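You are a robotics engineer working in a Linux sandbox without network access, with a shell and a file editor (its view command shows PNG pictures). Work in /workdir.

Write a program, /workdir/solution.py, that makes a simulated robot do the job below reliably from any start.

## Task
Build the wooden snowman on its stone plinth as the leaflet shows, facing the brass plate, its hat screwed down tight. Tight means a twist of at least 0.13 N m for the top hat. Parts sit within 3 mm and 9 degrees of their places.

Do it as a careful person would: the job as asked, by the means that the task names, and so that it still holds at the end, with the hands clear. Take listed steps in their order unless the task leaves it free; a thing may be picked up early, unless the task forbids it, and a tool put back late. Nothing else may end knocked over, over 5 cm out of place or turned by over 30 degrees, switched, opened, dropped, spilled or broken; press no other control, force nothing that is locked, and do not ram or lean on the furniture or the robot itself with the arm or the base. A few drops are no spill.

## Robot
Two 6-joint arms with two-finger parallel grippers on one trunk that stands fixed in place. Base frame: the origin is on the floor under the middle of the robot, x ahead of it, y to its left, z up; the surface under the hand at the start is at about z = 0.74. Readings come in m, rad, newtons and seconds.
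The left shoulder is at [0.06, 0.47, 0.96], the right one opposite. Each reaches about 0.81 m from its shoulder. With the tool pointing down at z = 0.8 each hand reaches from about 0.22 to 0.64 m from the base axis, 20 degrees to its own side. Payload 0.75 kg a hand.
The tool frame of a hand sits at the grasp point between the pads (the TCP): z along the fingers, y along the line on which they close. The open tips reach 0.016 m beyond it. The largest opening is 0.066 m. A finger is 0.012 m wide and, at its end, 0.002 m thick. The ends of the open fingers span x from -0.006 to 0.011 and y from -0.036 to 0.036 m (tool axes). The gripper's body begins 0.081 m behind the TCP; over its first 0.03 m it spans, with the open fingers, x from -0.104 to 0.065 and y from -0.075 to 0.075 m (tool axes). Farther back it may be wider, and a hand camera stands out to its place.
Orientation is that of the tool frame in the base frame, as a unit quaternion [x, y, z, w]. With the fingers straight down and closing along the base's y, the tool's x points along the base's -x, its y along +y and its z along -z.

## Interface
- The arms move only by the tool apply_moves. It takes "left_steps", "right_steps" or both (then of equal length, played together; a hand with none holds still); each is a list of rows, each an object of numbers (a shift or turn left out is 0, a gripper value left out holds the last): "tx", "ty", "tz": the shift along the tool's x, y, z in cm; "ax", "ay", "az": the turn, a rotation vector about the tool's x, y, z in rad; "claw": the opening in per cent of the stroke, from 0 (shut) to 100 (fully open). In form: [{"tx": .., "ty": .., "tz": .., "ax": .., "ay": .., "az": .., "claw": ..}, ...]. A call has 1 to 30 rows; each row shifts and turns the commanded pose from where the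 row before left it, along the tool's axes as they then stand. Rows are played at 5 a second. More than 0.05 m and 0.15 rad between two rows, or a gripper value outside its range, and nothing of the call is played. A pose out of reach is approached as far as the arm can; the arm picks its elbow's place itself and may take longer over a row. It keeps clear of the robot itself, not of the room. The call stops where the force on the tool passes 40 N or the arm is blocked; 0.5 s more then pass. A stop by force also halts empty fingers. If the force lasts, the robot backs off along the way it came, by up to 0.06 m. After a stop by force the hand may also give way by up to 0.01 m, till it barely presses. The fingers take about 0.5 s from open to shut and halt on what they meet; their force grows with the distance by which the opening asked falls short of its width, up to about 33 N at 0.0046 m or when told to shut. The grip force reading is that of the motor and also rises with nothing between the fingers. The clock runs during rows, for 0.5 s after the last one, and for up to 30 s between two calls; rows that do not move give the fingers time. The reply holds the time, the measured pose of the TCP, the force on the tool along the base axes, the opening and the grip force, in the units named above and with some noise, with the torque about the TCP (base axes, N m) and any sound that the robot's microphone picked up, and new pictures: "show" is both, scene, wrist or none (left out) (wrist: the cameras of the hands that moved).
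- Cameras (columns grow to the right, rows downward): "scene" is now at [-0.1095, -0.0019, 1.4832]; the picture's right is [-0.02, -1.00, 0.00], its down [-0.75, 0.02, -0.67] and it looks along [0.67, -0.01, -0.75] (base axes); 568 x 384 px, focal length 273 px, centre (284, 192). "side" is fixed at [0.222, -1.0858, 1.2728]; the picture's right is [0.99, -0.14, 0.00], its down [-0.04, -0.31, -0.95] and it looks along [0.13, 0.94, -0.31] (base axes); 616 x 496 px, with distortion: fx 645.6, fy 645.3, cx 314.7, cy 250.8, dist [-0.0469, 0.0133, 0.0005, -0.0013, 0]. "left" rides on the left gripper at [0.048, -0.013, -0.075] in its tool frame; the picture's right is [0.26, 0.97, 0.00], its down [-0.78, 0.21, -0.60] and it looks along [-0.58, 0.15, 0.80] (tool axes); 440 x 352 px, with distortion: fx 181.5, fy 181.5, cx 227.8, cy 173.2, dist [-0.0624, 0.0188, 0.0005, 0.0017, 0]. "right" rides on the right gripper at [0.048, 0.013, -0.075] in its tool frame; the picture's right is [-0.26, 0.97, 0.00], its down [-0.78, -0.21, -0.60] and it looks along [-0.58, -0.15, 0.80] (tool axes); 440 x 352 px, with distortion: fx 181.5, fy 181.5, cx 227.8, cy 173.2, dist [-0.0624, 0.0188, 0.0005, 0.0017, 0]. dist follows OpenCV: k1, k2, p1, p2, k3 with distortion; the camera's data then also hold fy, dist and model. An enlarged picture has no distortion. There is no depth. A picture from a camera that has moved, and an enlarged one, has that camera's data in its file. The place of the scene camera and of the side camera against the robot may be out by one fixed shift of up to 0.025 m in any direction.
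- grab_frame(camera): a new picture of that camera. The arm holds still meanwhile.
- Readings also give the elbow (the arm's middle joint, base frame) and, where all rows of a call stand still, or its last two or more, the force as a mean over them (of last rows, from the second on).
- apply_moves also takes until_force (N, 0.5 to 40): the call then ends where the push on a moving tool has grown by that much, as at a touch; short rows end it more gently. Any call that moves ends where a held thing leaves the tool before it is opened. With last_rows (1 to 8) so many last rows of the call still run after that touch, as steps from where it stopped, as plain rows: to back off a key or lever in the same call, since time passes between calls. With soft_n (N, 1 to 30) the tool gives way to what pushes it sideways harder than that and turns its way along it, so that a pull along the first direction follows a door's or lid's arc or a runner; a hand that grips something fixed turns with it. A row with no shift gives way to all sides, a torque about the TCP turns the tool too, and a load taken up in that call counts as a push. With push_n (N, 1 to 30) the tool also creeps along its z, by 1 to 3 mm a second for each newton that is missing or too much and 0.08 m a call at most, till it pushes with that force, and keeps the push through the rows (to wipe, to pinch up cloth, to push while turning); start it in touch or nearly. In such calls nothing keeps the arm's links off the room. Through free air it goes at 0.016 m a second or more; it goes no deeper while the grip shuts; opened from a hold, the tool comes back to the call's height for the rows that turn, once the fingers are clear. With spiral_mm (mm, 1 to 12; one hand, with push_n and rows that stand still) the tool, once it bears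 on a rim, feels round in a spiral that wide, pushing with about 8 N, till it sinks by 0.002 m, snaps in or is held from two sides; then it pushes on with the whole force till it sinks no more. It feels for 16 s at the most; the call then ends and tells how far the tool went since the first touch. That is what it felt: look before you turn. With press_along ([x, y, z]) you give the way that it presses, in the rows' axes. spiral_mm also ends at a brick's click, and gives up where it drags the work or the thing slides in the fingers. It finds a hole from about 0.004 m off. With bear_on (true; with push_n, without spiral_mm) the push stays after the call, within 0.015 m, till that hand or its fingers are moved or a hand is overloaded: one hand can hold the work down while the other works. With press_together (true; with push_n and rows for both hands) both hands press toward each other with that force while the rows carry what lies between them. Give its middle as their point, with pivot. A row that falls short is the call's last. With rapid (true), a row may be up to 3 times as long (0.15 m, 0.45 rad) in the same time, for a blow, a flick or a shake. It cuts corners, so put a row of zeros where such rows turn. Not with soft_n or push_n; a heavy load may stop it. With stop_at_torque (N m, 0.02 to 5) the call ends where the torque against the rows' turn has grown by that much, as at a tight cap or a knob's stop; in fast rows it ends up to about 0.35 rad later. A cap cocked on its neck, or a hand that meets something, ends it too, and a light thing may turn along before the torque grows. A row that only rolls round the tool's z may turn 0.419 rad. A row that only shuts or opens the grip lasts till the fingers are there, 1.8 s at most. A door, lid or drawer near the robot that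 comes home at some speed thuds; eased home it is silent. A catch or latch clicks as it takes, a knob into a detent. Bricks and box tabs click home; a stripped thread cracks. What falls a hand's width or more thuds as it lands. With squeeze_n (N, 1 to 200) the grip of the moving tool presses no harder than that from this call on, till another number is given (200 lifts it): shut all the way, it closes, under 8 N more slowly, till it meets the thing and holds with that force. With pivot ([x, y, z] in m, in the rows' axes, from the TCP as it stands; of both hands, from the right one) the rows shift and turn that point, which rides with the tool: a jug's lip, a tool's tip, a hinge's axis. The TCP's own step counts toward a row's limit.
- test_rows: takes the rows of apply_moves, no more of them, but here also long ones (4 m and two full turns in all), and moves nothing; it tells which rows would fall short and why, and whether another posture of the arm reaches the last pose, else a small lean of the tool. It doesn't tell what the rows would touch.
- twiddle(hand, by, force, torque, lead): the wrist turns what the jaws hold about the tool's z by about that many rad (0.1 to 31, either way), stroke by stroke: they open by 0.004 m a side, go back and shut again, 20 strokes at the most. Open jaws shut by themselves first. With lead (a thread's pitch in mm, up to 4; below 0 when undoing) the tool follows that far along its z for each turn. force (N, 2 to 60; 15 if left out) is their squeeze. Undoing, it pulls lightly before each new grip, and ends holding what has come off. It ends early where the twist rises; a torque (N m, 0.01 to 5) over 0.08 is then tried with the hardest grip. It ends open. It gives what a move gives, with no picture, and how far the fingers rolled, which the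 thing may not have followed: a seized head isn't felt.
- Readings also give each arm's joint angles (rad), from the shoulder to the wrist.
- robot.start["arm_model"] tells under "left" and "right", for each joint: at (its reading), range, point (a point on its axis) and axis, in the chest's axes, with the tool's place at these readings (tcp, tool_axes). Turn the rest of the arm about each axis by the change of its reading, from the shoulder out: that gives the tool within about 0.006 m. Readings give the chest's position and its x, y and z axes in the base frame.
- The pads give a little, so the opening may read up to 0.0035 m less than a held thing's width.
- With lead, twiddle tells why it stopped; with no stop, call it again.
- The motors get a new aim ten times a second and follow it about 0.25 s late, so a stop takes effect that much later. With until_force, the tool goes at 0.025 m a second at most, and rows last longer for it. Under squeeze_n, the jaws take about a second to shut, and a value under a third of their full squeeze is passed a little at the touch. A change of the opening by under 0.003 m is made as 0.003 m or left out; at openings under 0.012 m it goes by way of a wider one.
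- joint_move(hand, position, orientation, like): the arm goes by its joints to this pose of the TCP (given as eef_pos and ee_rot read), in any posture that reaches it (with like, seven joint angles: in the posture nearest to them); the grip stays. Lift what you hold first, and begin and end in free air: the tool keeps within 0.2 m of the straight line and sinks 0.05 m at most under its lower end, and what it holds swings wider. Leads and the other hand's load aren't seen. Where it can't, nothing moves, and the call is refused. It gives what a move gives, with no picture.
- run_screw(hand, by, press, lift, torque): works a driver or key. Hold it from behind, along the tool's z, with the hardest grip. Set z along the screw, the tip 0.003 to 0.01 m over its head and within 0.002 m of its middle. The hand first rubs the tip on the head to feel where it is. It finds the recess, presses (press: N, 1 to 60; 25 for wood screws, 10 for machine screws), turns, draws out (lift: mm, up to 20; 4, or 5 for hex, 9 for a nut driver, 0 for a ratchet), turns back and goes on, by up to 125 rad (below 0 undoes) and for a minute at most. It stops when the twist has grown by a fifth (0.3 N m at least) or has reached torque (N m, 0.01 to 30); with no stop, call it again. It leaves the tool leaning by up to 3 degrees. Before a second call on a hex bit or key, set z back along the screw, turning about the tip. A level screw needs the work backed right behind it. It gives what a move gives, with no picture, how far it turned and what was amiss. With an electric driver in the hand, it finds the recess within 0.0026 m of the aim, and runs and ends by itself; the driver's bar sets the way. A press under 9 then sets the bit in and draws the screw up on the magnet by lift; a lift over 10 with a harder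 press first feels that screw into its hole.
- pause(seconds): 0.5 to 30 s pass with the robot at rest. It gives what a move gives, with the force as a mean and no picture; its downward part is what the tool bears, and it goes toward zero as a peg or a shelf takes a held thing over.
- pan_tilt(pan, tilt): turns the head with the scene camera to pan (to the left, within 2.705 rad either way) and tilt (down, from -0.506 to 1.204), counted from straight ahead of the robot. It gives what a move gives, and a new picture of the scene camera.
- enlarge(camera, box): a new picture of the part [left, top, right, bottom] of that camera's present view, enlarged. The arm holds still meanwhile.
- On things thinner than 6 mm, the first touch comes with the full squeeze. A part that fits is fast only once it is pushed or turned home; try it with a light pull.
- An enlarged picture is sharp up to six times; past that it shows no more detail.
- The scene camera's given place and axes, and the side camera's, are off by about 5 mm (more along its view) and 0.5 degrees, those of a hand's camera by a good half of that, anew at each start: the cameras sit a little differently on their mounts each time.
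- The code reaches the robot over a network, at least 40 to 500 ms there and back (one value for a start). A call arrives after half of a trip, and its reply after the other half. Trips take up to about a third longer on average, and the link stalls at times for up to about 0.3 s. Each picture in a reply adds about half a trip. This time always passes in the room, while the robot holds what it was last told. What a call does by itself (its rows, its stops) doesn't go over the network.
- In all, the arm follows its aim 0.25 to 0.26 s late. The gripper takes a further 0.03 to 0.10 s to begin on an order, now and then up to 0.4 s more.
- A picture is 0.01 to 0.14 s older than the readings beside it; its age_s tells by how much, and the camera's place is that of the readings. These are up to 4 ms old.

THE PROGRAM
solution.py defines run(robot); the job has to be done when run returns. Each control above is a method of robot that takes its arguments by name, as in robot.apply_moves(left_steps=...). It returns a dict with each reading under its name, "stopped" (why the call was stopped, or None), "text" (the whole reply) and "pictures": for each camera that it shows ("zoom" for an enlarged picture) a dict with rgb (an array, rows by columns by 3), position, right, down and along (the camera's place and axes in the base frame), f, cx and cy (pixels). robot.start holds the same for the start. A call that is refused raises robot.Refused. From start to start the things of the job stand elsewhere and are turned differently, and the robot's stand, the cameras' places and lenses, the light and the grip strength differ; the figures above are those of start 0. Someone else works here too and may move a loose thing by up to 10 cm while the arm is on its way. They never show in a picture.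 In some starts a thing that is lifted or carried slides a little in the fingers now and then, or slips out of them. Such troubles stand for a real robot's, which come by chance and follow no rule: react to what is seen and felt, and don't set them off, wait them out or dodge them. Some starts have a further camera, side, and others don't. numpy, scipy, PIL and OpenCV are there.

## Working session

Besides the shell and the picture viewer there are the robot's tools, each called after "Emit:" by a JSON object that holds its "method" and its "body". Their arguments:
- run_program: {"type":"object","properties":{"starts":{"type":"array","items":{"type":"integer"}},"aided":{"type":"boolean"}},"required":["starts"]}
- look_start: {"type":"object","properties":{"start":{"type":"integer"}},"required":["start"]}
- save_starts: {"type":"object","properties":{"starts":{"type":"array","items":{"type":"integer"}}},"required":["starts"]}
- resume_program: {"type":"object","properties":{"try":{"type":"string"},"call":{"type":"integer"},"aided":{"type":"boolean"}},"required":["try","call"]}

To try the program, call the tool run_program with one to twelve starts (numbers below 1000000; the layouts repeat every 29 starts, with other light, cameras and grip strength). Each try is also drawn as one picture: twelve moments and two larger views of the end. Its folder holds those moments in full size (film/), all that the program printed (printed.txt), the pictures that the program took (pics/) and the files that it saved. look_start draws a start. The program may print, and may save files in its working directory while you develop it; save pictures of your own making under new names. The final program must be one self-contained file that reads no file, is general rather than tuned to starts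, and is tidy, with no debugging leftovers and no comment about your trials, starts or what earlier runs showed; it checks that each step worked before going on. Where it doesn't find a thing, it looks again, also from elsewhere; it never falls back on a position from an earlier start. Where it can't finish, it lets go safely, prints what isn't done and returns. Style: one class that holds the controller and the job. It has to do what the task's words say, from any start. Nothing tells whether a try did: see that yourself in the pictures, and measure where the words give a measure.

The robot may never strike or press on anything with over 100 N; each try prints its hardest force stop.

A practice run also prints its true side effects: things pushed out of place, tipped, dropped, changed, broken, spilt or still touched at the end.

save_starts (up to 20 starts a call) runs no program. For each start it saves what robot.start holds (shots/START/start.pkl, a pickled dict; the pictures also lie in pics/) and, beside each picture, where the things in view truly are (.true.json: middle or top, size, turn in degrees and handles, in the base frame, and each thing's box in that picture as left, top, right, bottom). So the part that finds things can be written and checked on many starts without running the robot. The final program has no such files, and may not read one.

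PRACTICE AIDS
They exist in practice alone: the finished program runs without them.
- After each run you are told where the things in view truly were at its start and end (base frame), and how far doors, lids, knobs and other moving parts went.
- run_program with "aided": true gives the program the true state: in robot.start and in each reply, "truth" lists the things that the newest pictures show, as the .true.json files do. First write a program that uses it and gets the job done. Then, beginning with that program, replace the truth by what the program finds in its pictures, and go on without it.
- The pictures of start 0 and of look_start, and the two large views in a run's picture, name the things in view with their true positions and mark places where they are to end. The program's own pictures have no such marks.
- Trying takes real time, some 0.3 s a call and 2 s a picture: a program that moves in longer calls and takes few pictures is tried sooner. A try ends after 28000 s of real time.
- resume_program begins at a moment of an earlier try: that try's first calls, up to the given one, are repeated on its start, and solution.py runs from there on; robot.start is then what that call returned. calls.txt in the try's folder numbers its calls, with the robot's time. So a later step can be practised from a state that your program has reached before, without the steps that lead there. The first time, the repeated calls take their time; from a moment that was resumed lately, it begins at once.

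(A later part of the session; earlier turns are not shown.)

```bash
cd /workdir && cat src/a_geom.py src/b_shapes.py src/c_parts.py
```

```text
"""Builds the wooden snowman on its stone plinth, as the leaflet shows.

The joints' readings are degrees off, so every grip and every fit is steered by sight: the
outlines of measured shapes are laid over the pictures of the hand cameras and the head camera.
"""
import itertools
from types import SimpleNamespace as Record

import cv2
import numpy as np
from scipy.spatial import ConvexHull
from scipy.spatial.transform import Rotation

MM = 1e-3
DEG = np.pi / 180
X, Y, Z = np.eye(3)


# ---------------------------------------------------------------- poses

def rot(vector):
    return cv2.Rodrigues(np.asarray(vector, float))[0]


def rotvec(matrix):
    return Rotation.from_matrix(matrix[:3, :3]).as_rotvec()


def pose(turn=np.eye(3), place=(0, 0, 0)):
    """A 4 x 4 pose from a rotation (matrix or vector) and a place."""
    result = np.eye(4)
    result[:3, :3] = turn if np.ndim(turn) == 2 else rot(turn)
    result[:3, 3] = place
    return result


def shift(vector):
    return pose(place=vector)


def inverse(frame):
    return pose(frame[:3, :3].T, -frame[:3, :3].T @ frame[:3, 3])


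def carry(frame, points):
    return np.asarray(points, float) @ frame[:3, :3].T + frame[:3, 3]


def unit(vectors):
    vectors = np.asarray(vectors, float)
    return vectors / np.maximum(np.linalg.norm(vectors, axis=-1, keepdims=True), 1e-12)


def twist(start, end):
    """Turn and shift from one pose to another, in the axes of the first."""
    step = inverse(start) @ end
    return np.r_[rotvec(step), step[:3, 3]]


def moved(frame, step):
    return frame @ pose(step[:3], step[3:])


def swing(start, end):
    """The least rotation vector that turns one direction into another."""
    axis = np.cross(start, end)
    return unit(axis) * np.arctan2(np.linalg.norm(axis), np.dot(start, end))


def heading(frame):
    return np.arctan2(frame[1, 0], frame[0, 0])


def wrap(angle, period=2 * np.pi):
    return (angle + period / 2) % period - period / 2


# ---------------------------------------------------------------- shapes (given in mm)
# A shape is a list of pieces. A piece has edge samples (point, two normals, kind, tint), which
# give its outline from any eye, and convex solids (planes), which hide things and must be missed.

RIM, CREASE, MARK = range(3)
TINTS = {'any': (.33, .34, .33), 'dark': (-.33, -.34, -.33), 'pale': (.33, .34, .33),
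         'wood': (.9, .1, -1), 'red': (.45, -1, -.1), 'green': (-1, .5, -.15)}
TINT_NAMES = list(TINTS)


def edge_samples(points, first, second, kind, tint):
    points, first, second = (a.reshape(-1, 3) for a in np.broadcast_arrays(points, first, second))
    if tint is None:
        return np.zeros((0, 11))
    return np.c_[points * MM, first, second, np.tile([kind, TINT_NAMES.index(tint)], (len(points), 1))]


def solid(corners, tint=None):
    corners = np.reshape(corners, (-1, 3)) * MM
    hull, middle = ConvexHull(corners), (corners.min(0) + corners.max(0)) / 2
    return Record(planes=np.unique(hull.equations.round(6), axis=0), facets=corners[hull.simplices], tint=tint,
                  middle=middle, radius=np.linalg.norm(corners - middle, axis=1).max())


def between(start, end, spacing):
    count = max(1, round(np.linalg.norm(np.subtract(end, start)) / spacing))
    return start + np.subtract(end, start) * ((np.arange(count) + .5) / count)[:, None]


def polyhedron(corners, tint=None, creases=None, spacing=1.0):
    corners = np.reshape(corners, (-1, 3)).astype(float)
    hull, rows = ConvexHull(corners), [np.zeros((0, 11))]
    for face, neighbours in enumerate(hull.neighbors):
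        for other in neighbours[neighbours > face]:
            first, second = hull.equations[[face, other], :3]
            if first @ second < .999:
                points = between(*corners[np.intersect1d(*hull.simplices[[face, other]])], spacing)
                rows += [edge_samples(points, first, second, RIM, tint),
                         edge_samples(points, first, second, CREASE, creases)]
    return Record(edges=np.vstack(rows), solids=[solid(corners)])


def arch(outer, inner, half, tint):
    """A strip so wide to either side of y = 0, between two lines of (x, z) corners that run toward +x."""
    corners = np.array([(x, 0, z) for x, z in [*outer, *inner[::-1]]], float)
    normals, rows = unit(np.cross(np.roll(corners, -1, axis=0) - corners, Y)), []
    for start, end, before, normal in zip(corners, np.roll(corners, -1, axis=0), np.roll(normals, 1, axis=0), normals):
        rows.append(edge_samples(between(start - half * Y, start + half * Y, 1), before, normal, RIM, tint))
        rows += [edge_samples(between(start, end, 1) + half * side, normal, side, RIM, tint) for side in (Y, -Y)]
    return Record(edges=np.vstack(rows), solids=[
        solid([(x, y, z) for x, z in [*outer[i:i + 2], *inner[i:i + 2]] for y in (-half, half)], tint)
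        for i in range(len(outer) - 1)])


def cuboid(xs, ys, zs):
    return [(x, y, z) for x in xs for y in ys for z in zs]


def spokes(count, phase=0.0):
    angles = (np.arange(count) + phase) * 2 * np.pi / count
    return np.c_[np.cos(angles), np.sin(angles), np.zeros(count)]


def turned(profile, tint=None, spacing=1.0, sectors=96):
    """A convex body of revolution about z; its profile (radius, height) runs upward."""
    profile = np.array([(0, profile[0][1]), *profile, (0, profile[-1][1])], float)
    normals = unit(np.diff(profile, axis=0)[:, ::-1] * (1, -1))

    def spin(pairs, phase=0.0, count=sectors):
        pairs = np.reshape(pairs, (-1, 1, 2))
        return pairs[..., :1] * spokes(count, phase) + pairs[..., 1:] * Z

    rows = [edge_samples(spin(profile[1:-1]), spin(normals[:-1]), spin(normals[1:]), RIM, tint)]
    for low, high, normal in zip(profile[1:-2], profile[2:-1], normals[1:-1]):
        rows.append(edge_samples(spin(between(low, high, spacing)), spin(normal, -.5), spin(normal, .5), RIM, tint))
    coarse = profile[1:-1:1 + len(profile) // 12]
    return Record(edges=np.vstack(rows), solids=[solid(spin(np.vstack([coarse, profile[-2]]), count=16), tint)])


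def ball(radius, half_height):
    top = np.arcsin(half_height / radius)
    angles = np.linspace(-top, top, 37)
    return turned(np.c_[np.cos(angles), np.sin(angles)] * radius, 'any', spacing=5)


def oval(radius, half_length, tint):
    angles = np.linspace(-1.4, 1.4, 15)
    return turned(np.c_[radius * np.cos(angles), half_length * np.sin(angles)], tint, sectors=48)


def spot(middle, normal, radius, tint):
    """A round mark or mouth on a surface."""
    outward = spokes(32) @ rot(swing(Z, unit(normal)) + 1e-9).T
    return Record(edges=edge_samples(middle + radius * outward, unit(normal), outward, MARK, tint), solids=[])


def ribbon(radius, low, high, tint):
    """A coloured band around an upright cylinder."""
    return Record(solids=[], edges=np.vstack([
        edge_samples(radius * spokes(96) + height * Z, spokes(96), outward, MARK, tint)
        for height, outward in ((low, -Z), (high, Z))]))


def bead(middle, radius, height):
    """A dark button that bulges from a ball."""
    angles = np.linspace(0, 1.4, 5)
    dome = turned(np.c_[radius * np.cos(angles), height * np.sin(angles)], 'dark', sectors=32)
    return Record(edges=placed(dome, pose(swing(Z, middle), middle * MM)).edges, solids=[])


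def patch(corners, normal, tint, spacing=.7):
    """A mark or mouth with straight sides on a flat surface."""
    corners, rows = np.array(corners, float), []
    for start, end in zip(corners, np.roll(corners, 1, axis=0)):
        outward = unit(np.cross(end - start, normal))
        outward *= np.sign(outward @ (start - corners.mean(0)))
        rows.append(edge_samples(between(start, end, spacing), np.array(normal, float), outward, MARK, tint))
    return Record(edges=np.vstack(rows), solids=[])


def bore(height, tint='dark', half=5.27):
    """The mouth of a square hole in a level face."""
    return patch([(half * x, half * y, height) for x, y in ((1, 1), (1, -1), (-1, -1), (-1, 1))],
                 Z * np.sign(height), tint)


def bearing(azimuth, elevation):
    """A direction from the snowman's front (-y) toward its +x side, and upward, in degrees."""
    return rot(Z * azimuth * DEG) @ rot(-X * elevation * DEG) @ -Y


def at(place, turn=(0, 0, 0)):
    """A pose from a place in mm and a rotation vector in degrees."""
    return pose(np.multiply(turn, DEG), np.multiply(place, MM))


def solids_at(piece, frame):
    back = inverse(frame)
    return [Record(planes=s.planes @ back, facets=carry(frame, s.facets), middle=carry(frame, s.middle),
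                   radius=s.radius, tint=s.tint) for s in piece.solids]


def placed(piece, frame):
    edges = piece.edges.copy()
    edges[:, :9] = (edges[:, :9].reshape(-1, 3) @ frame[:3, :3].T).reshape(-1, 9)
    edges[:, :3] += frame[:3, 3]
    return Record(edges=edges, solids=solids_at(piece, frame))


def skin(piece, spacing):
    """Points all over the surface of a piece's solids, about so far apart."""
    points = []
    for facet in np.vstack([s.facets for s in piece.solids]):
        count = 1 + int(np.ptp(facet, axis=0).max() * 1.5 / spacing)
        shares = np.array([(i, j, count - i - j) for i in range(count + 1) for j in range(count + 1 - i)])
        points.append(shares @ facet / count)
    points = np.vstack([s.facets.reshape(-1, 3) for s in piece.solids] + points)
    return points[np.unique(points // spacing, axis=0, return_index=True)[1]]


def gaps(points, solids, limit=.05):
    """How far each point lies from the nearest of the solids, at least; below zero inside one."""
    result = np.full(len(points), limit)
    low, high = points.min(0), points.max(0)
    for item in solids:
        if np.linalg.norm(item.middle - np.clip(item.middle, low, high)) < item.radius + limit:
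            near = np.flatnonzero(((points - item.middle) ** 2).sum(1) < (item.radius + limit) ** 2)
            result[near] = np.minimum(result[near], (points[near] @ item.planes[:, :3].T + item.planes[:, 3]).max(1))
    return result


def shape(*pieces):
    edges = np.vstack([piece.edges for piece in pieces])
    return Record(edges=edges, solids=[s for piece in pieces for s in piece.solids])



# ---------------------------------------------------------------- the kit
# The plinth's frame has its front, with the brass plate, toward -y. A peg's frame lies at its tip.

TABLE = .74
POST, SOCKET = np.array([0, 14, 0]), np.array([68, -34, 30])
ARM_RISE, NOSE_RISE = 30, 10


def mirrored(corners):
    return [(-x, z) for x, z in corners[::-1]] + corners


SHAPES = {
    'plinth': shape(
        polyhedron(cuboid((-100, 100), (-65, 65), (0, 30)), 'any', 'any', 2.5),
        polyhedron(np.array(cuboid((-5, 5), (-5, 5), (30, 171)) + cuboid((-3, 3), (-3, 3), (174,))) + POST, 'wood'),
        placed(turned([(2.5, 174), (2.5, 188.5)]), at(POST)),
        *[spot(SOCKET * (side, 1, 1), Z, radius, tint)
          for side in (-1, 1) for radius, tint in ((3, 'dark'), (6.3, 'wood'))],
        patch([(-45, -65.5, 6), (45, -65.5, 6), (45, -65.5, 24), (-45, -65.5, 24)], -Y, 'wood', 2)),
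    'block': shape(
        polyhedron(cuboid((-65, 65), (-110, 110), (0, 24)), 'wood', 'any', 2.5),
        polyhedron(cuboid((-47, -23), (-92, -72), (24, 58)), 'any'),
        polyhedron(cuboid((-8, 8), (15, 35), (24, 56)))),
    'leaflet': shape(polyhedron([(x, y, z) for x in (-210, 210) for y, z in ((-96, 0), (-94, 0), (41, 264))], 'any', None, 4),
                     polyhedron([(x, y, z) for x in (-210, 210) for y, z in ((-93, 0), (96, 0), (43, 262))])),
    'large': shape(ball(29, 26), bore(26), bore(-26)),
    'buttoned': shape(
        ball(24.5, 21.5), bore(21.5), bore(-21.5),
        *[spot(24.3 * bearing(90 * side, ARM_RISE), bearing(90 * side, ARM_RISE), 3.2, 'dark') for side in (-1, 1)],
        *[bead(24.3 * bearing(0, rise), 3.5, 1.7) for rise in (-22, .5, 23)]),
    'head': shape(
        ball(21, 18), bore(18), bore(-18), spot(20.8 * bearing(0, NOSE_RISE), bearing(0, NOSE_RISE), 2.9, 'dark'),
        *[bead(20.9 * bearing(25.3 * side, 27.6), 2.5, 1.3) for side in (-1, 1)]),
    'scarf': shape(turned([(16.3, -4.5), (18.9, -2.5), (18.9, 2.5), (16.3, 4.5)], 'red'),
                   bore(4.5, 'any'), bore(-4.5, 'any')),
    'hat': shape(turned([(25, 0), (25, 4)], 'dark'), turned([(14.6, 4), (14.95, 10.8)]),
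                 turned([(14.95, 10.8), (16, 31.2), (14.9, 32.3)], 'dark'), ribbon(15, 4, 10.8, 'red')),
    'earmuffs': shape(
        arch(mirrored([(12.3, 4), (21, -.2), (25.9, -8)]), mirrored([(12.3, 0), (18.5, -3.2), (22.4, -9.8)]), 10, 'green'),
        *[placed(turned([(11, 21.9), (11, 27.4), (9, 29.5)], 'green'), at((0, 0, -18.1), 90 * side * Y)) for side in (1, -1)],
        bore(4, 'any')),
    'arm': shape(
        turned([(2.2, 0), (2.95, 1), (2.95, 37.2)], 'dark'), turned([(6, 37.2), (6, 42.4)], 'any'), ribbon(6, 37.2, 42.4, 'pale'),
        turned([(4.4, 40.4), (7.05, 47), (7.05, 57.1), (5, 61.75), (1, 64)], 'red'),
        placed(oval(3.05, 5.1, 'red'), at((0, -7.9, 51), 28 * X))),
    'nose': shape(
        turned([(2, 0), (2.7, 1), (2.7, 10)], 'any'),
        turned([(6.1, 10), (6.4, 12), (5.9, 24), (1.6, 42)], 'red')),
    'broom': shape(
        turned([(2.2, 0), (2.9, 1), (2.9, 83)], 'dark'),
        turned([(5.9, 83), (6.5, 93)], 'red'), turned([(6.5, 93), (10.9, 119)], 'wood')),
    'tree': shape(
        turned([(2.2, 0), (3, 1), (3, 15)], 'dark'), turned([(6, 15), (6, 23.8)], 'dark'),
        turned([(17, 23.8), (20.8, 26.1), (20.8, 33.4), (12.6, 48.4)], 'green'),
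        turned([(13.2, 48.4), (16.2, 50.2), (16.2, 57.3), (9.6, 73)], 'green'),
        turned([(9.3, 73), (11.6, 74.2), (11.6, 81), (.9, 99)], 'green')),
}


ROUND = 24
SPINS = np.array([pose(Z * step * 2 * np.pi / ROUND) for step in range(ROUND)])


def grips(height, width, leans, depth=8, best=15, cost=0.0, spins=range(ROUND), aside=0):
    """Ways to pinch a part's axis at a height, `depth` beyond the TCP, from each side of it.

    A lean tips the tool from along the axis (0) so that its camera looks at the part's lower end."""
    barred = np.where(np.isin(range(ROUND), spins), 0, np.inf)
    return [Record(tools=SPINS @ at((aside, 0, height), -lean * Y) @ at((3, 0, depth), 180 * Y), width=width * MM,
                   point=Z * height * MM, costs=barred + cost + ((lean - best) / 35) ** 2) for lean in leans]


def part(kind, holds, seat, entry, turns=1, home=None, peg=0, host='plinth', drops=(0,)):
    """A part's grips, its seat on the plinth and how far it runs in there, how many turns about its axis
    look alike, a trimming's home on the block, its peg's length, and from how high it may be let go."""
    return Record(kind=kind, grips=holds, seat=seat, entry=entry * MM, turns=turns, home=home, peg=peg * MM,
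                  host=host, drops=np.multiply(drops, MM), snug=peg > 0 or kind == 'hat')


def hole(mouth, depth, host='block'):
    return Record(mouth=mouth, depth=depth * MM, host=host)


def arm_part(side):
    seat = at(POST + 103.5 * Z + 11.5 * bearing(90 * side, ARM_RISE), side * (90 - ARM_RISE) * Y)
    return part('arm', grips(52, 14, range(-10, 71, 10), best=25), seat, 13, 1, hole(at((35 * side, -25, 24)), 12), 37,
                'buttoned ball')


PARTS = {
    'large ball': part('large', grips(0, 58, range(0, 56, 5), best=30), at(POST + 56 * Z), 158.5, 4,
                       drops=range(0, 60, 8)),
    'buttoned ball': part('buttoned', grips(0, 49, range(-20, 51, 10)), at(POST + 103.5 * Z), 106.5),
    'scarf': part('scarf', grips(0, 37.8, range(-10, 41, 10), 13, best=5), at(POST + 129.5 * Z), 63.5, 4),
    'head': part('head', grips(0, 42, range(-20, 51, 10)), at(POST + 152 * Z), 54.5),
    'nose': part('nose', grips(20, 12.4, range(-10, 101, 10), 9, best=30),
                 at(POST + 152 * Z + 10.8 * bearing(0, NOSE_RISE), (90 - NOSE_RISE) * X), 10, ROUND,
                 hole(at((-35, -92.3, 47.8), 90 * X), 9), 10, 'head'),
    'left arm': arm_part(1),
    'right arm': arm_part(-1),
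    'earmuffs': part('earmuffs', grips(-17, 57, range(-20, 61, 10), 9, spins=(6, 18))
                     + grips(-1, 20, range(-10, 61, 10), 11, 30, 1, (0, 12), -18)
                     + grips(-17, 22, range(20, 81, 10), 10, 40, 1.5, (0, 12), -25.5),
                     at(POST + 170 * Z), 18.5, 2, hole(at((0, 25, 86)), 30)),
    'hat': part('hat', grips(20, 30.5, range(-10, 31, 5), 6, best=0, aside=-3), at(POST + 174 * Z), 14.5, ROUND,
                drops=(4.5,)),
    'tree': part('tree', grips(77.5, 23.2, range(-10, 81, 10), best=35) + grips(54, 32.4, range(-10, 81, 10), best=35),
                 at(SOCKET - 15 * Z), 15, ROUND, hole(at((35, 80, 24)), 15), 15),
    'broom': part('broom', grips(88, 12.4, range(30, 91, 10), best=40), at(SOCKET * (-1, 1, 1) - 18 * Z), 18, ROUND,
                  hole(at((-35, 80, 24)), 18), 83),
}
UPRIGHT_HOLES = [PARTS[name].home for name in ('left arm', 'right arm', 'tree', 'broom')] + [
    hole(at(SOCKET * (side, 1, 1)), 18, 'plinth') for side in (1, -1)]
STANDS = {'plinth': 2, 'block': 0, 'leaflet': 0, 'large': 26, 'buttoned': 21.5, 'head': 18, 'scarf': 4.5, 'hat': 0,
          'earmuffs': 29.1}


def standing(kind, x, y, turn=0.0):
    """The pose of a thing that stands upright on the table."""
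    return pose(Z * turn, (x, y, TABLE + STANDS[kind] * MM))


# ---------------------------------------------------------------- the hand

FINGER = [(16, -.8, 8.9, 0, 2), (-25, -15.1, 17.6, 3.8, 18.5), (-50, -25, 29, 6, 27), (-81, -25, 22, 6, 27)]


def finger_corners(levels):
    return [(x, y, z) for z, back, front, inner, outer in levels for x in (back, front) for y in (inner, outer)]


def both_fingers(piece, width):
    """A finger and its mirror image, so far apart."""
    return shape(*[placed(piece, np.diag([1, side, 1, 1]) @ shift(Y * width / 2)) for side in (1, -1)])


FINGER_TIP = polyhedron(finger_corners(FINGER[:2]), 'dark', spacing=.5)
FINGER_TIP.edges = FINGER_TIP.edges[FINGER_TIP.edges[:, 2] > -23 * MM]
WHOLE_FINGER = shape(*[polyhedron(finger_corners(FINGER[i:i + 2])) for i in range(3)])
PALM = shape(polyhedron(cuboid((-37, 37), (-75, 75), (-135, -81))),
             polyhedron(cuboid((-104, -37), (-35, 35), (-135, -81))),
             polyhedron(cuboid((37, 65), (-26, 26), (-111, -65))),
             polyhedron(cuboid((-40, 40), (-40, 40), (-240, -135))))
FINGER_SKIN, PALM_SKIN = skin(WHOLE_FINGER, 5 * MM), skin(PALM, 15 * MM)
```

```bash
cd /workdir && cat src/d_fit.py src/e_arm.py src/f_plan.py
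```

```text
# ---------------------------------------------------------------- laying shapes over pictures

def lens_picture(rgb, focal, centre, told):
    """An undistorted picture with its lens, and its tints' slopes for the edge search."""
    colours = cv2.GaussianBlur(np.asarray(rgb, np.float32), (0, 0), .8)
    layers = np.array([colours @ np.float32(tint) for tint in TINTS.values()])
    return Record(colours=colours, slopes=np.stack(np.gradient(layers, axis=(2, 1)), axis=-1),
                  size=np.array(colours.shape[1::-1]), focal=focal, centre=centre, told=told)


def picture(raw):
    axes = Rotation.from_matrix(np.array([raw['right'], raw['down'], raw['along']]).T).as_matrix()
    return lens_picture(raw['rgb'], raw['f'], np.array([raw['cx'], raw['cy']]) - .5, pose(axes, raw['position']))


def shrunk(pic, factor):
    small = cv2.resize(pic.colours, None, fx=1 / factor, fy=1 / factor, interpolation=cv2.INTER_AREA)
    return lens_picture(small, pic.focal / factor, (pic.centre + .5) / factor - .5, pic.told)


def pixels(pic, points):
    """Where points given in the camera's axes lie in the picture."""
    return pic.centre + pic.focal * points[..., :2] / np.maximum(points[..., 2:], 1e-4)


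def doubt(turn=0.0, slide=0.0):
    """The covariance of a pose from its deviations about and along its own axes, in degrees and mm."""
    return np.diag(np.r_[np.ones(3) * turn * DEG, np.ones(3) * slide * MM] ** 2)


def loosen(item, spread):
    """Lets the next fit move a body from where it is by about this spread."""
    sizes, axes = np.linalg.eigh(spread)
    keep = sizes > 1e-14
    item.spread, item.modes, item.amounts = spread, axes[:, keep] * np.sqrt(sizes[keep]), np.zeros(keep.sum())
    return item


def about(frame, spread):
    """A spread about a frame that is given in a body's axes, as a spread of the body's own pose."""
    turn = frame[:3, :3]
    lever = np.block([[turn, 0 * turn], [np.cross(frame[:3, 3], turn.T).T, turn]])
    return lever @ spread @ lever.T


def body(frame, spread=doubt(), parent=None, margin=.4 * MM, **more):
    """A pose to be fitted; with a parent, it rides on that body. Edges within its margin don't count."""
    return loosen(Record(frame=frame.copy(), parent=parent, margin=margin, lost=False, amiss=False, trust=1, **more), spread)


def world(item):
    return item.frame if item.parent is None else world(item.parent) @ item.frame


def lineage(item):
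    return [] if item is None else [item] + lineage(item.parent)


def crossed(points, rays, lengths, solids, margin):
    """Which of the rays from some points cross one of the solids, grown by the margin."""
    result = np.zeros(len(points), bool)
    for item in solids:
        offsets = item.middle - points
        near = np.flatnonzero((offsets ** 2).sum(1) - (offsets * rays).sum(1) ** 2 < (item.radius + margin) ** 2)
        if len(near):
            height = points[near] @ item.planes[:, :3].T + item.planes[:, 3] - margin
            rate = rays[near] @ item.planes[:, :3].T
            reach = -height / np.where(np.abs(rate) < 1e-9, 1e-9, rate)
            enter = np.where(rate < 0, reach, 0).max(1)
            leave = np.where(rate >= 0, reach, np.inf).min(1)
            result[near] |= (leave > np.maximum(enter, 2 * MM)) & (enter < lengths[near])
    return result


def hidden(points, eye, solids, margin):
    """Which points have one of the solids between them and the eye."""
    return crossed(points, unit(eye - points), np.linalg.norm(eye - points, axis=1), solids, margin)


def outline(sight, spacing=4):
    """The visible edge samples of a sighted shape: points, pixels, outward normals and tints."""
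    camera, frame = world(sight.camera), world(sight.body)
    edges, eye = sight.body.shape.edges, carry(inverse(frame), camera[:3, 3])
    rays = unit(eye - edges[:, :3])
    first, second = (edges[:, 3:6] * rays).sum(1), (edges[:, 6:9] * rays).sum(1)
    keep = np.choose(edges[:, 9].astype(int), [first * second < 0, np.minimum(first, second) > .15, first > .25])
    edges, first, second = edges[keep], first[keep, None], second[keep, None]
    relative = inverse(camera) @ frame
    normals = ((edges[:, 6:9] * first - edges[:, 3:6] * second) * np.sign(first)) @ relative[:3, :3].T
    points = carry(relative, edges[:, :3])
    places = pixels(sight.pic, points)
    inside = np.flatnonzero((points[:, 2] > .01) & (places > 3).all(1) & (places < sight.pic.size - 4).all(1))
    cells = (places[inside] // spacing) @ (1, 1000) + edges[inside, 10] * 1e6
    keep = inside[np.unique(cells, return_index=True)[1]]
    own = sight.body.shape.solids
    keep = keep[~hidden(edges[keep, :3], eye, own, -.3 * MM)]
    for tint in {item.tint for item in own} & {'dark', 'red', 'green'}:
        rims = keep[(edges[keep, 9] == RIM) & (edges[keep, 10] == TINT_NAMES.index(tint))]
        alike = [item for item in own if item.tint == tint]
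        keep = np.setdiff1d(keep, rims[crossed(edges[rims, :3], unit(edges[rims, :3] - eye), np.ones(len(rims)), alike, 0)])
    for other in sight.screens:
        to_other = inverse(world(other)) @ frame
        keep = keep[~hidden(carry(to_other, edges[keep, :3]), carry(to_other, eye), other.shape.solids, other.margin)]
    return Record(points=edges[keep, :3], places=places[keep], normals=unit(normals[keep, :2]),
                  tints=edges[keep, 10].astype(int))


def agreement(pic, line, places):
    """How well an outline lies on edges of its tints, for many trials of its pixel places (samples x 2 x trials)."""
    scores, weights = np.zeros(places.shape[2], np.float32), np.where(line.tints == 0, .5, 1)
    for tint in np.unique(line.tints):
        rows = line.tints == tint
        slope = cv2.remap(pic.slopes[tint], places[rows, 0], places[rows, 1], cv2.INTER_LINEAR, borderMode=cv2.BORDER_REPLICATE)
        slope = -(slope @ np.float32(line.normals[rows, :, None]))[..., 0]
        slope = np.maximum(slope, 0) if tint else np.abs(slope)
        scores += weights[rows][0] * (slope / (slope + 6)).sum(0)
    return scores / weights.sum()


def nearest_edges(pic, line, reach):
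    """For each sample, the offset along its normal to the likeliest edge, and that edge's weight."""
    steps = np.arange(-reach - 2, reach + 3)
    along = line.normals[:, ::-1] * (1, -1)
    profile = 0
    for aside in (-1.3, 0, 1.3):
        places = np.float32((line.places + aside * along)[:, None] + steps[:, None] * line.normals[:, None])
        profile = profile + cv2.remap(pic.colours, places, None, cv2.INTER_LINEAR, borderMode=cv2.BORDER_REPLICATE) / 3
    tints = np.array(list(TINTS.values()))[line.tints]
    slope = ((profile[:, :-2] - profile[:, 2:]) * tints[:, None]).sum(-1) / 2
    slope = np.where(line.tints[:, None] == 0, np.abs(slope), slope)
    before, here, after = slope[:, :-2], slope[:, 1:-1], slope[:, 2:]
    weight = np.where((here > before) & (here >= after) & (here > 1.5), here / (np.abs(here) + 5), 0)
    best = (weight * np.exp(-(steps[2:-2] / (reach + 1)) ** 2)).argmax(1)
    before, here, after, weight = (a[np.arange(len(best)), best] for a in (before, here, after, weight))
    return steps[2:-2][best] + .5 * (after - before) / np.maximum(2 * here - before - after, 1e-6), weight


def blur(sight, line):
    """By how many pixels the samples may miss their edges, as the shapes are not exact."""
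    depth = carry(inverse(world(sight.camera)) @ world(sight.body), line.points)[:, 2]
    return np.hypot(1, sight.pic.focal * .15 * MM / depth)


def pixel_rates(sight, line, bodies):
    """How the samples move in the picture with each mode of the bodies: samples x 2 x modes."""
    camera = world(sight.camera)
    points = carry(world(sight.body), line.points)
    seen = carry(inverse(camera), points)
    lens = (camera[:3, :2].T - (seen[:, :2] / seen[:, 2:])[..., None] * camera[:3, 2]) * sight.pic.focal / seen[:, 2:, None]
    columns = []
    for item in bodies:
        sign = sum(item is b for b in lineage(sight.body)) - sum(item is b for b in lineage(sight.camera))
        frame = world(item)
        turns, slides = (frame[:3, :3] @ item.modes[:3]).T, (frame[:3, :3] @ item.modes[3:]).T
        columns.append(sign * (np.cross(turns, (points - frame[:3, 3])[:, None]) + slides))
    return lens @ np.concatenate(columns, axis=1).transpose(0, 2, 1)


def nudge(bodies, amounts):
    for item in bodies:
        own, amounts = np.split(amounts, [len(item.amounts)])
        item.amounts = item.amounts + own
        item.frame = moved(item.frame, item.modes @ own)


def guesses(sights, bodies, trials, count=1):
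    """Tries a grid of the deviations that move the outlines in one picture most, and gives the best few."""
    lines = [outline(sight) for sight in sights]
    total = sum(len(line.points) for line in lines)
    if total < 12:
        return []
    every = 1 + total // 200
    rates = np.vstack([pixel_rates(sight, line, bodies) for sight, line in zip(sights, lines)])[::every]
    line = Record(**{name: np.concatenate([getattr(one, name) for one in lines])[::every] for name in vars(lines[0])})
    _, sizes, modes = np.linalg.svd(rates.reshape(-1, rates.shape[2]) / np.sqrt(len(rates)), full_matrices=False)
    sizes, modes, pitch = 2.7 * sizes[:3], modes[:3], 1.5
    while np.prod(2 * (sizes // pitch) + 1) > trials:
        pitch *= 1.1
    steps = np.stack(np.meshgrid(*[np.arange(-(size // pitch), size // pitch + 1) for size in sizes]), -1).reshape(-1, len(sizes))
    grid = (steps * pitch * 2.7 / np.maximum(sizes, 1e-9)) @ modes
    pic = sights[0].pic
    if pitch > 2.2:
        soft = [cv2.GaussianBlur(layer, (0, 0), pitch / 2.5) * np.sqrt(pitch / 2) for layer in pic.slopes]
        pic = Record(slopes=np.array(soft), size=pic.size)
    score = agreement(pic, line, np.float32(line.places[:, :, None]) + np.float32(rates) @ np.float32(grid.T))
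    score, best = score - .004 * (grid ** 2).sum(1), []
    while len(best) < count and score.max() > -1:
        best.append(grid[score.argmax()])
        score[np.abs(steps - steps[score.argmax()]).max(1) < 3] = -1
    return best


def search(sights, bodies, trials=6000):
    for amounts in guesses(sights, bodies, trials):
        nudge(bodies, amounts)


def refine(sights, bodies, reaches=(6, 4, 2, 2)):
    """Fits the bodies to the edges of all sights; notes each sight's support and each body's spread.

    Each sight's outline may also be a little too wide or too narrow as a whole."""
    count = sum(len(item.amounts) for item in bodies)
    for reach in reaches:
        rates, offsets, weights = [np.zeros((0, count + len(sights)))], [[]], [[]]
        for sight, own in zip(sights, np.eye(len(sights))):
            line = outline(sight)
            sight.count, sight.support = len(line.points), 0.0
            if sight.count:
                offset, weight = nearest_edges(sight.pic, line, reach)
                noise = blur(sight, line)
                sight.support = np.mean((weight > .3) & (np.abs(offset) < 1.2 * noise))
                across = (line.normals[:, None] @ pixel_rates(sight, line, bodies))[:, 0] / noise[:, None]
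                rates.append(np.hstack([across, np.tile(.25 * own, (sight.count, 1))]))
                offsets.append(offset / noise)
                weights.append(weight * sight.body.trust)
        rates, offsets, weights = np.vstack(rates), np.concatenate(offsets), np.concatenate(weights)
        amounts = np.concatenate([item.amounts for item in bodies] + [np.zeros(len(sights))])
        step = np.zeros(len(amounts))
        for scale in np.geomspace(reach, max(.5, reach / 5), 5):
            trust = weights / (1 + ((offsets - rates @ step) / scale) ** 2) ** 2
            information = rates.T @ (rates * trust[:, None]) + np.eye(len(amounts))
            step = np.linalg.solve(information, rates.T @ (trust * offsets) - amounts)
        nudge(bodies, step)
    spread, start = np.linalg.inv(information), 0
    for item in bodies:
        end = start + len(item.amounts)
        item.spread, start = item.modes @ spread[start:end, start:end] @ item.modes.T, end


def merit(sight):
    """The samples of an outline that lie on an edge, less those that don't."""
    line = outline(sight, 2)
    if not len(line.points):
        return 0.0
    offset, weight = nearest_edges(sight.pic, line, 2)
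    return (weight / (1 + (offset / blur(sight, line)) ** 2) - .25).sum()


def refind(sight, fingers):
    """Seeks a body anew as far as it can sway, and takes a new pose if that fits clearly better."""
    item, best = sight.body, (merit(sight) + 2 + .03 * sight.count, dict(vars(sight.body)))
    start, wide, bare = item.frame, item.spread + item.sway, Record(**{**vars(sight), 'screens': fingers})
    notes = [round(best[0], 1)]
    for amounts in guesses([bare], [loosen(item, wide)], 15000, 3):
        item.frame = start
        nudge([loosen(item, wide)], amounts)
        refine([bare], [item], (4, 2))
        refine([sight], [item], (2,))
        best = max(best, (merit(sight), dict(vars(item), anchor=item.frame)), key=lambda option: option[0])
        notes.append((round(merit(sight), 1), twist(start, item.frame)[[0, 1, 3, 4, 5]] / [DEG, DEG, MM, MM, MM]))
    print('      refind', item.name, *notes)
    vars(item).update(best[1])


def turn_to_fit(sight, period, trust=0.0):
    """Gives a body the best of its turns about its axis; those a period apart look alike.
    Its present turn counts as so many good samples."""
    turns = np.arange(-period / 2, period / 2, 5 * DEG)
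    frames, merits = [sight.body.frame @ pose(Z * turn) for turn in turns], []
    for sight.body.frame in frames:
        merits.append(merit(sight))
    sight.body.frame = frames[np.argmax(merits + trust * np.exp(-(turns / (15 * DEG)) ** 2))]
    refine([sight], [loosen(sight.body, doubt(3 * Z, .3 * (X + Y)))], (3, 2))


def scan(pic, camera, item, rests, spots, count):
    """The likeliest poses of a body that rests in one of some ways at one of many spots."""
    to_camera, sight = inverse(world(camera)), Record(pic=pic, camera=camera, body=item, screens=[])
    scores, cells = np.zeros((len(rests), len(spots))), (spots[:, :2] // .2) @ (1, 100)
    for cell in np.unique(cells):
        inside = np.flatnonzero(cells == cell)
        middle = spots[inside].mean(0)
        offsets = np.float32((spots[inside] - middle) @ to_camera[:3, :3].T)
        for row, rest in enumerate(rests):
            item.frame = shift(middle) @ rest
            line = outline(sight, 2)
            if len(line.points) > 8:
                line = Record(**{name: values[::1 + len(values) // 70] for name, values in vars(line).items()})
                points = np.float32(carry(to_camera @ item.frame, line.points))
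                scores[row, inside] = agreement(pic, line, np.float32(pixels(pic, points[:, None] + offsets)).swapaxes(1, 2))
    frames = []
    while len(frames) < count and scores.max() > 0:
        row, spot = np.unravel_index(scores.argmax(), scores.shape)
        frames.append(shift(spots[spot]) @ rests[row])
        alike = np.linalg.norm(rests[:, :3, :3] - rests[row, :3, :3], axis=(1, 2)) < .8
        scores[np.ix_(alike, np.linalg.norm(spots - spots[spot], axis=1) < 15 * MM)] = 0
    return frames


# ---------------------------------------------------------------- the arms

SIDES = {'left': 1, 'right': -1}
LIMITS = np.array([(-3.05, 3.05), (-1.81, 1.22), (.04, 3.1), (-3.05, 3.05), (.1, 2.19), (-3.05, 3.05)])
UPPER_ARM, FOREARM, HAND = np.array([.05955, 0, .3]), .3, .19974
TRUNK = [solid(cuboid((-300, 185), (-600, 600), (0, 850))), solid(cuboid((-300, 0), (-300, 300), (0, 1600))),
         solid(cuboid((-40, 150), (380, 560), (0, 1000))), solid(cuboid((-40, 150), (-560, -380), (0, 1000)))]


def shoulder(side):
    return np.array([.06, .47 * side, .96])


def chain(side, joints):
    """The frames after each joint, the last one at the tool, and the joints' axes."""
    axes = np.array([-side * Z, Y, Y, -side * X, Y, -side * X])
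    links = [shoulder(side), 0 * X, UPPER_ARM, FOREARM * X, 0 * X, 0 * X]
    frames = [np.eye(4)]
    for link, axis, angle in zip(links, axes, joints - np.array([0, 0, np.pi / 2, 0, 0, 0])):
        frames.append(frames[-1] @ pose(axis * angle, link))
    frames = np.array(frames[1:] + [frames[-1] @ pose(Y * np.pi / 2, HAND * X)])
    return frames, np.einsum('nij,nj->ni', frames[:6, :3, :3], axes)


def tool_at(side, joints):
    return chain(side, joints)[0][-1]


def joint_rates(side, joints, frame):
    """The twist of a frame that rides on the hand for each joint's turn: 6 x joints."""
    frames, axes = chain(side, joints)
    return np.hstack([axes @ frame[:3, :3], np.cross(axes, frame[:3, 3] - frames[:6, :3, 3]) @ frame[:3, :3]]).T


def joints_for(side, tools):
    """The joints for one or many tool poses, elbow up and wrist bent; nan where out of reach."""
    wrist = tools[..., :3, 3] - HAND * tools[..., :3, 2] - shoulder(side)
    out, up, upper = np.hypot(wrist[..., 0], wrist[..., 1]), wrist[..., 2], np.linalg.norm(UPPER_ARM)
    waist, span = np.arctan2(wrist[..., 1], wrist[..., 0]), np.hypot(out, up)
    with np.errstate(invalid='ignore'):
        rise = np.arctan2(up, out) + np.arccos((upper ** 2 + span ** 2 - FOREARM ** 2) / (2 * upper * span))
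    lean = np.arctan2(UPPER_ARM[2], UPPER_ARM[0]) - rise
    dip = np.arctan2(upper * np.sin(rise) - up, out - upper * np.cos(rise))
    across = np.stack([-np.sin(waist), np.cos(waist), 0 * waist], -1)
    ahead = np.stack([np.cos(waist) * np.cos(dip), np.sin(waist) * np.cos(dip), -np.sin(dip)], -1)
    seen = np.stack([ahead, across, np.cross(ahead, across)], -2) @ tools[..., :3, :3]
    return np.stack([-side * waist, lean, dip + np.pi / 2 - lean,
                     -side * np.arctan2(seen[..., 1, 2], -seen[..., 2, 2]),
                     np.arccos(np.clip(seen[..., 0, 2], -1, 1)),
                     -side * np.arctan2(seen[..., 0, 1], -seen[..., 0, 0])], -1)


def sticking(side, joints):
    """How far each joint's aim must lead it to bear the arm's weight, and by how much more to move it."""
    frames, axes = chain(side, joints)
    places = np.array([frames[2, :3, 3], frames[3, :3, 3], carry(frames[6], -22 * MM * X)])
    moments = np.cross(axes, places[:, None] - frames[:6, :3, 3])[..., 2] * (np.arange(6) <= [[1], [2], [5]])
    sag = (16.2, 31, 13.8) @ moments * (0, 1, .46, 2.5, 2.5, 2.5) * 1e-3
    return sag, np.array([2.8, 7.2, 4.9, 2.3, 4, 2.1]) * 1e-3 + (0, .5, .3, 0, 0, 0) * np.abs(sag)


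def read_joints(reply, name):
    """An arm's joint angles from a reply, made finer by the reading of its tool's pose."""
    side, joints = SIDES[name], np.delete(reply[name + '_joint angles'], 2)
    tool, weights = tool_at(side, joints), np.repeat([.7, 4], 3)
    read = pose(Rotation.from_quat(reply[name + '_ee_rot']).as_matrix(), reply[name + '_eef_pos'])
    rates = joint_rates(side, joints, tool) * weights[:, None]
    return joints + np.linalg.solve(rates.T @ rates + np.eye(6), rates.T @ (twist(tool, read) * weights))


# ---------------------------------------------------------------- choosing grips

HOVER, STANDOFF, WIDEST = 8 * MM, 45 * MM, .066


def strain(side, tools):
    """How awkward tool poses are for an arm; infinite where it can't take them."""
    joints = joints_for(side, tools)
    span = np.linalg.norm(tools[..., :3, 3] - HAND * tools[..., :3, 2] - shoulder(side), axis=-1)
    bend = joints[..., 4]
    cost = (np.maximum(span - .5, 0) / .07) ** 2 + (np.maximum(np.abs(bend - 1.25) - .45, 0) / .4) ** 2
    fine = ((joints > LIMITS[:, 0] + .15) & (joints < LIMITS[:, 1] - .15)).all(-1) & (span < .598)
    return np.where(fine, cost, np.inf)


def hand_gaps(tool, width, solids):
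    """How near the fingers and the rest of a hand come to the solids, and to the table."""
    finger = FINGER_SKIN + Y * width / 2
    fingers, palm = carry(tool, np.vstack([finger, finger * (1, -1, 1)])), carry(tool, PALM_SKIN)
    return (min(gaps(fingers, solids, .02).min(), fingers[:, 2].min() - TABLE + 3 * MM),
            min(gaps(palm, solids, .03).min(), palm[:, 2].min() - TABLE - 8 * MM))


def crowding(tools, width, solids):
    """The cost of a hand's nearness to other things in some poses; infinite where it would touch."""
    worst = 0.0
    for tool in tools:
        fingers, palm = hand_gaps(tool, width, solids)
        if fingers < 1 * MM or palm < 7 * MM:
            return np.inf
        worst = max(worst, (max(8 * MM - fingers, 0) / (5 * MM)) ** 2 + (max(22 * MM - palm, 0) / (10 * MM)) ** 2)
    return worst


def opening(width):
    return min(width + 14 * MM, WIDEST)


def grip_costs(side, holds, frame, run, solids, drops=(0,)):
    """For each grip and side of a part that lies at a frame and comes free by the shift `run`: the
    cost of taking or leaving it there, and from how high it would have to be let go."""
    costs, heights = np.full((len(holds), ROUND), np.inf), np.zeros((len(holds), ROUND))
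    for row, hold in enumerate(holds):
        seated = frame @ hold.tools
        raised = shift(run) @ seated
        ways = np.array([seated, seated @ shift(-Z * STANDOFF), raised])
        rolls = np.ptp(joints_for(side, ways), axis=0).max(-1)
        reach = np.where(rolls < 1.2, strain(side, ways).max(0), np.inf)
        for spin in np.flatnonzero(np.isfinite(reach)):
            for drop in drops:
                low = shift(unit(run) * drop) @ seated[spin]
                way = [low, low @ shift(-Z * STANDOFF / 2), low @ shift(-Z * STANDOFF), (low + raised[spin]) / 2]
                cost = reach[spin] + crowding(way, opening(hold.width), solids) + drop / (12 * MM)
                if cost < costs[row, spin]:
                    costs[row, spin], heights[row, spin] = cost, drop
                elif np.isfinite(cost):
                    break
    return costs, heights


def turnings(costs):
    """Grip costs for each turn of the part about its axis: turns x grips x sides."""
    return np.array([np.roll(costs, -turn, axis=1) for turn in range(ROUND)])


def cheapest(costs):
    return np.unravel_index(np.argmin(costs), np.shape(costs))
```

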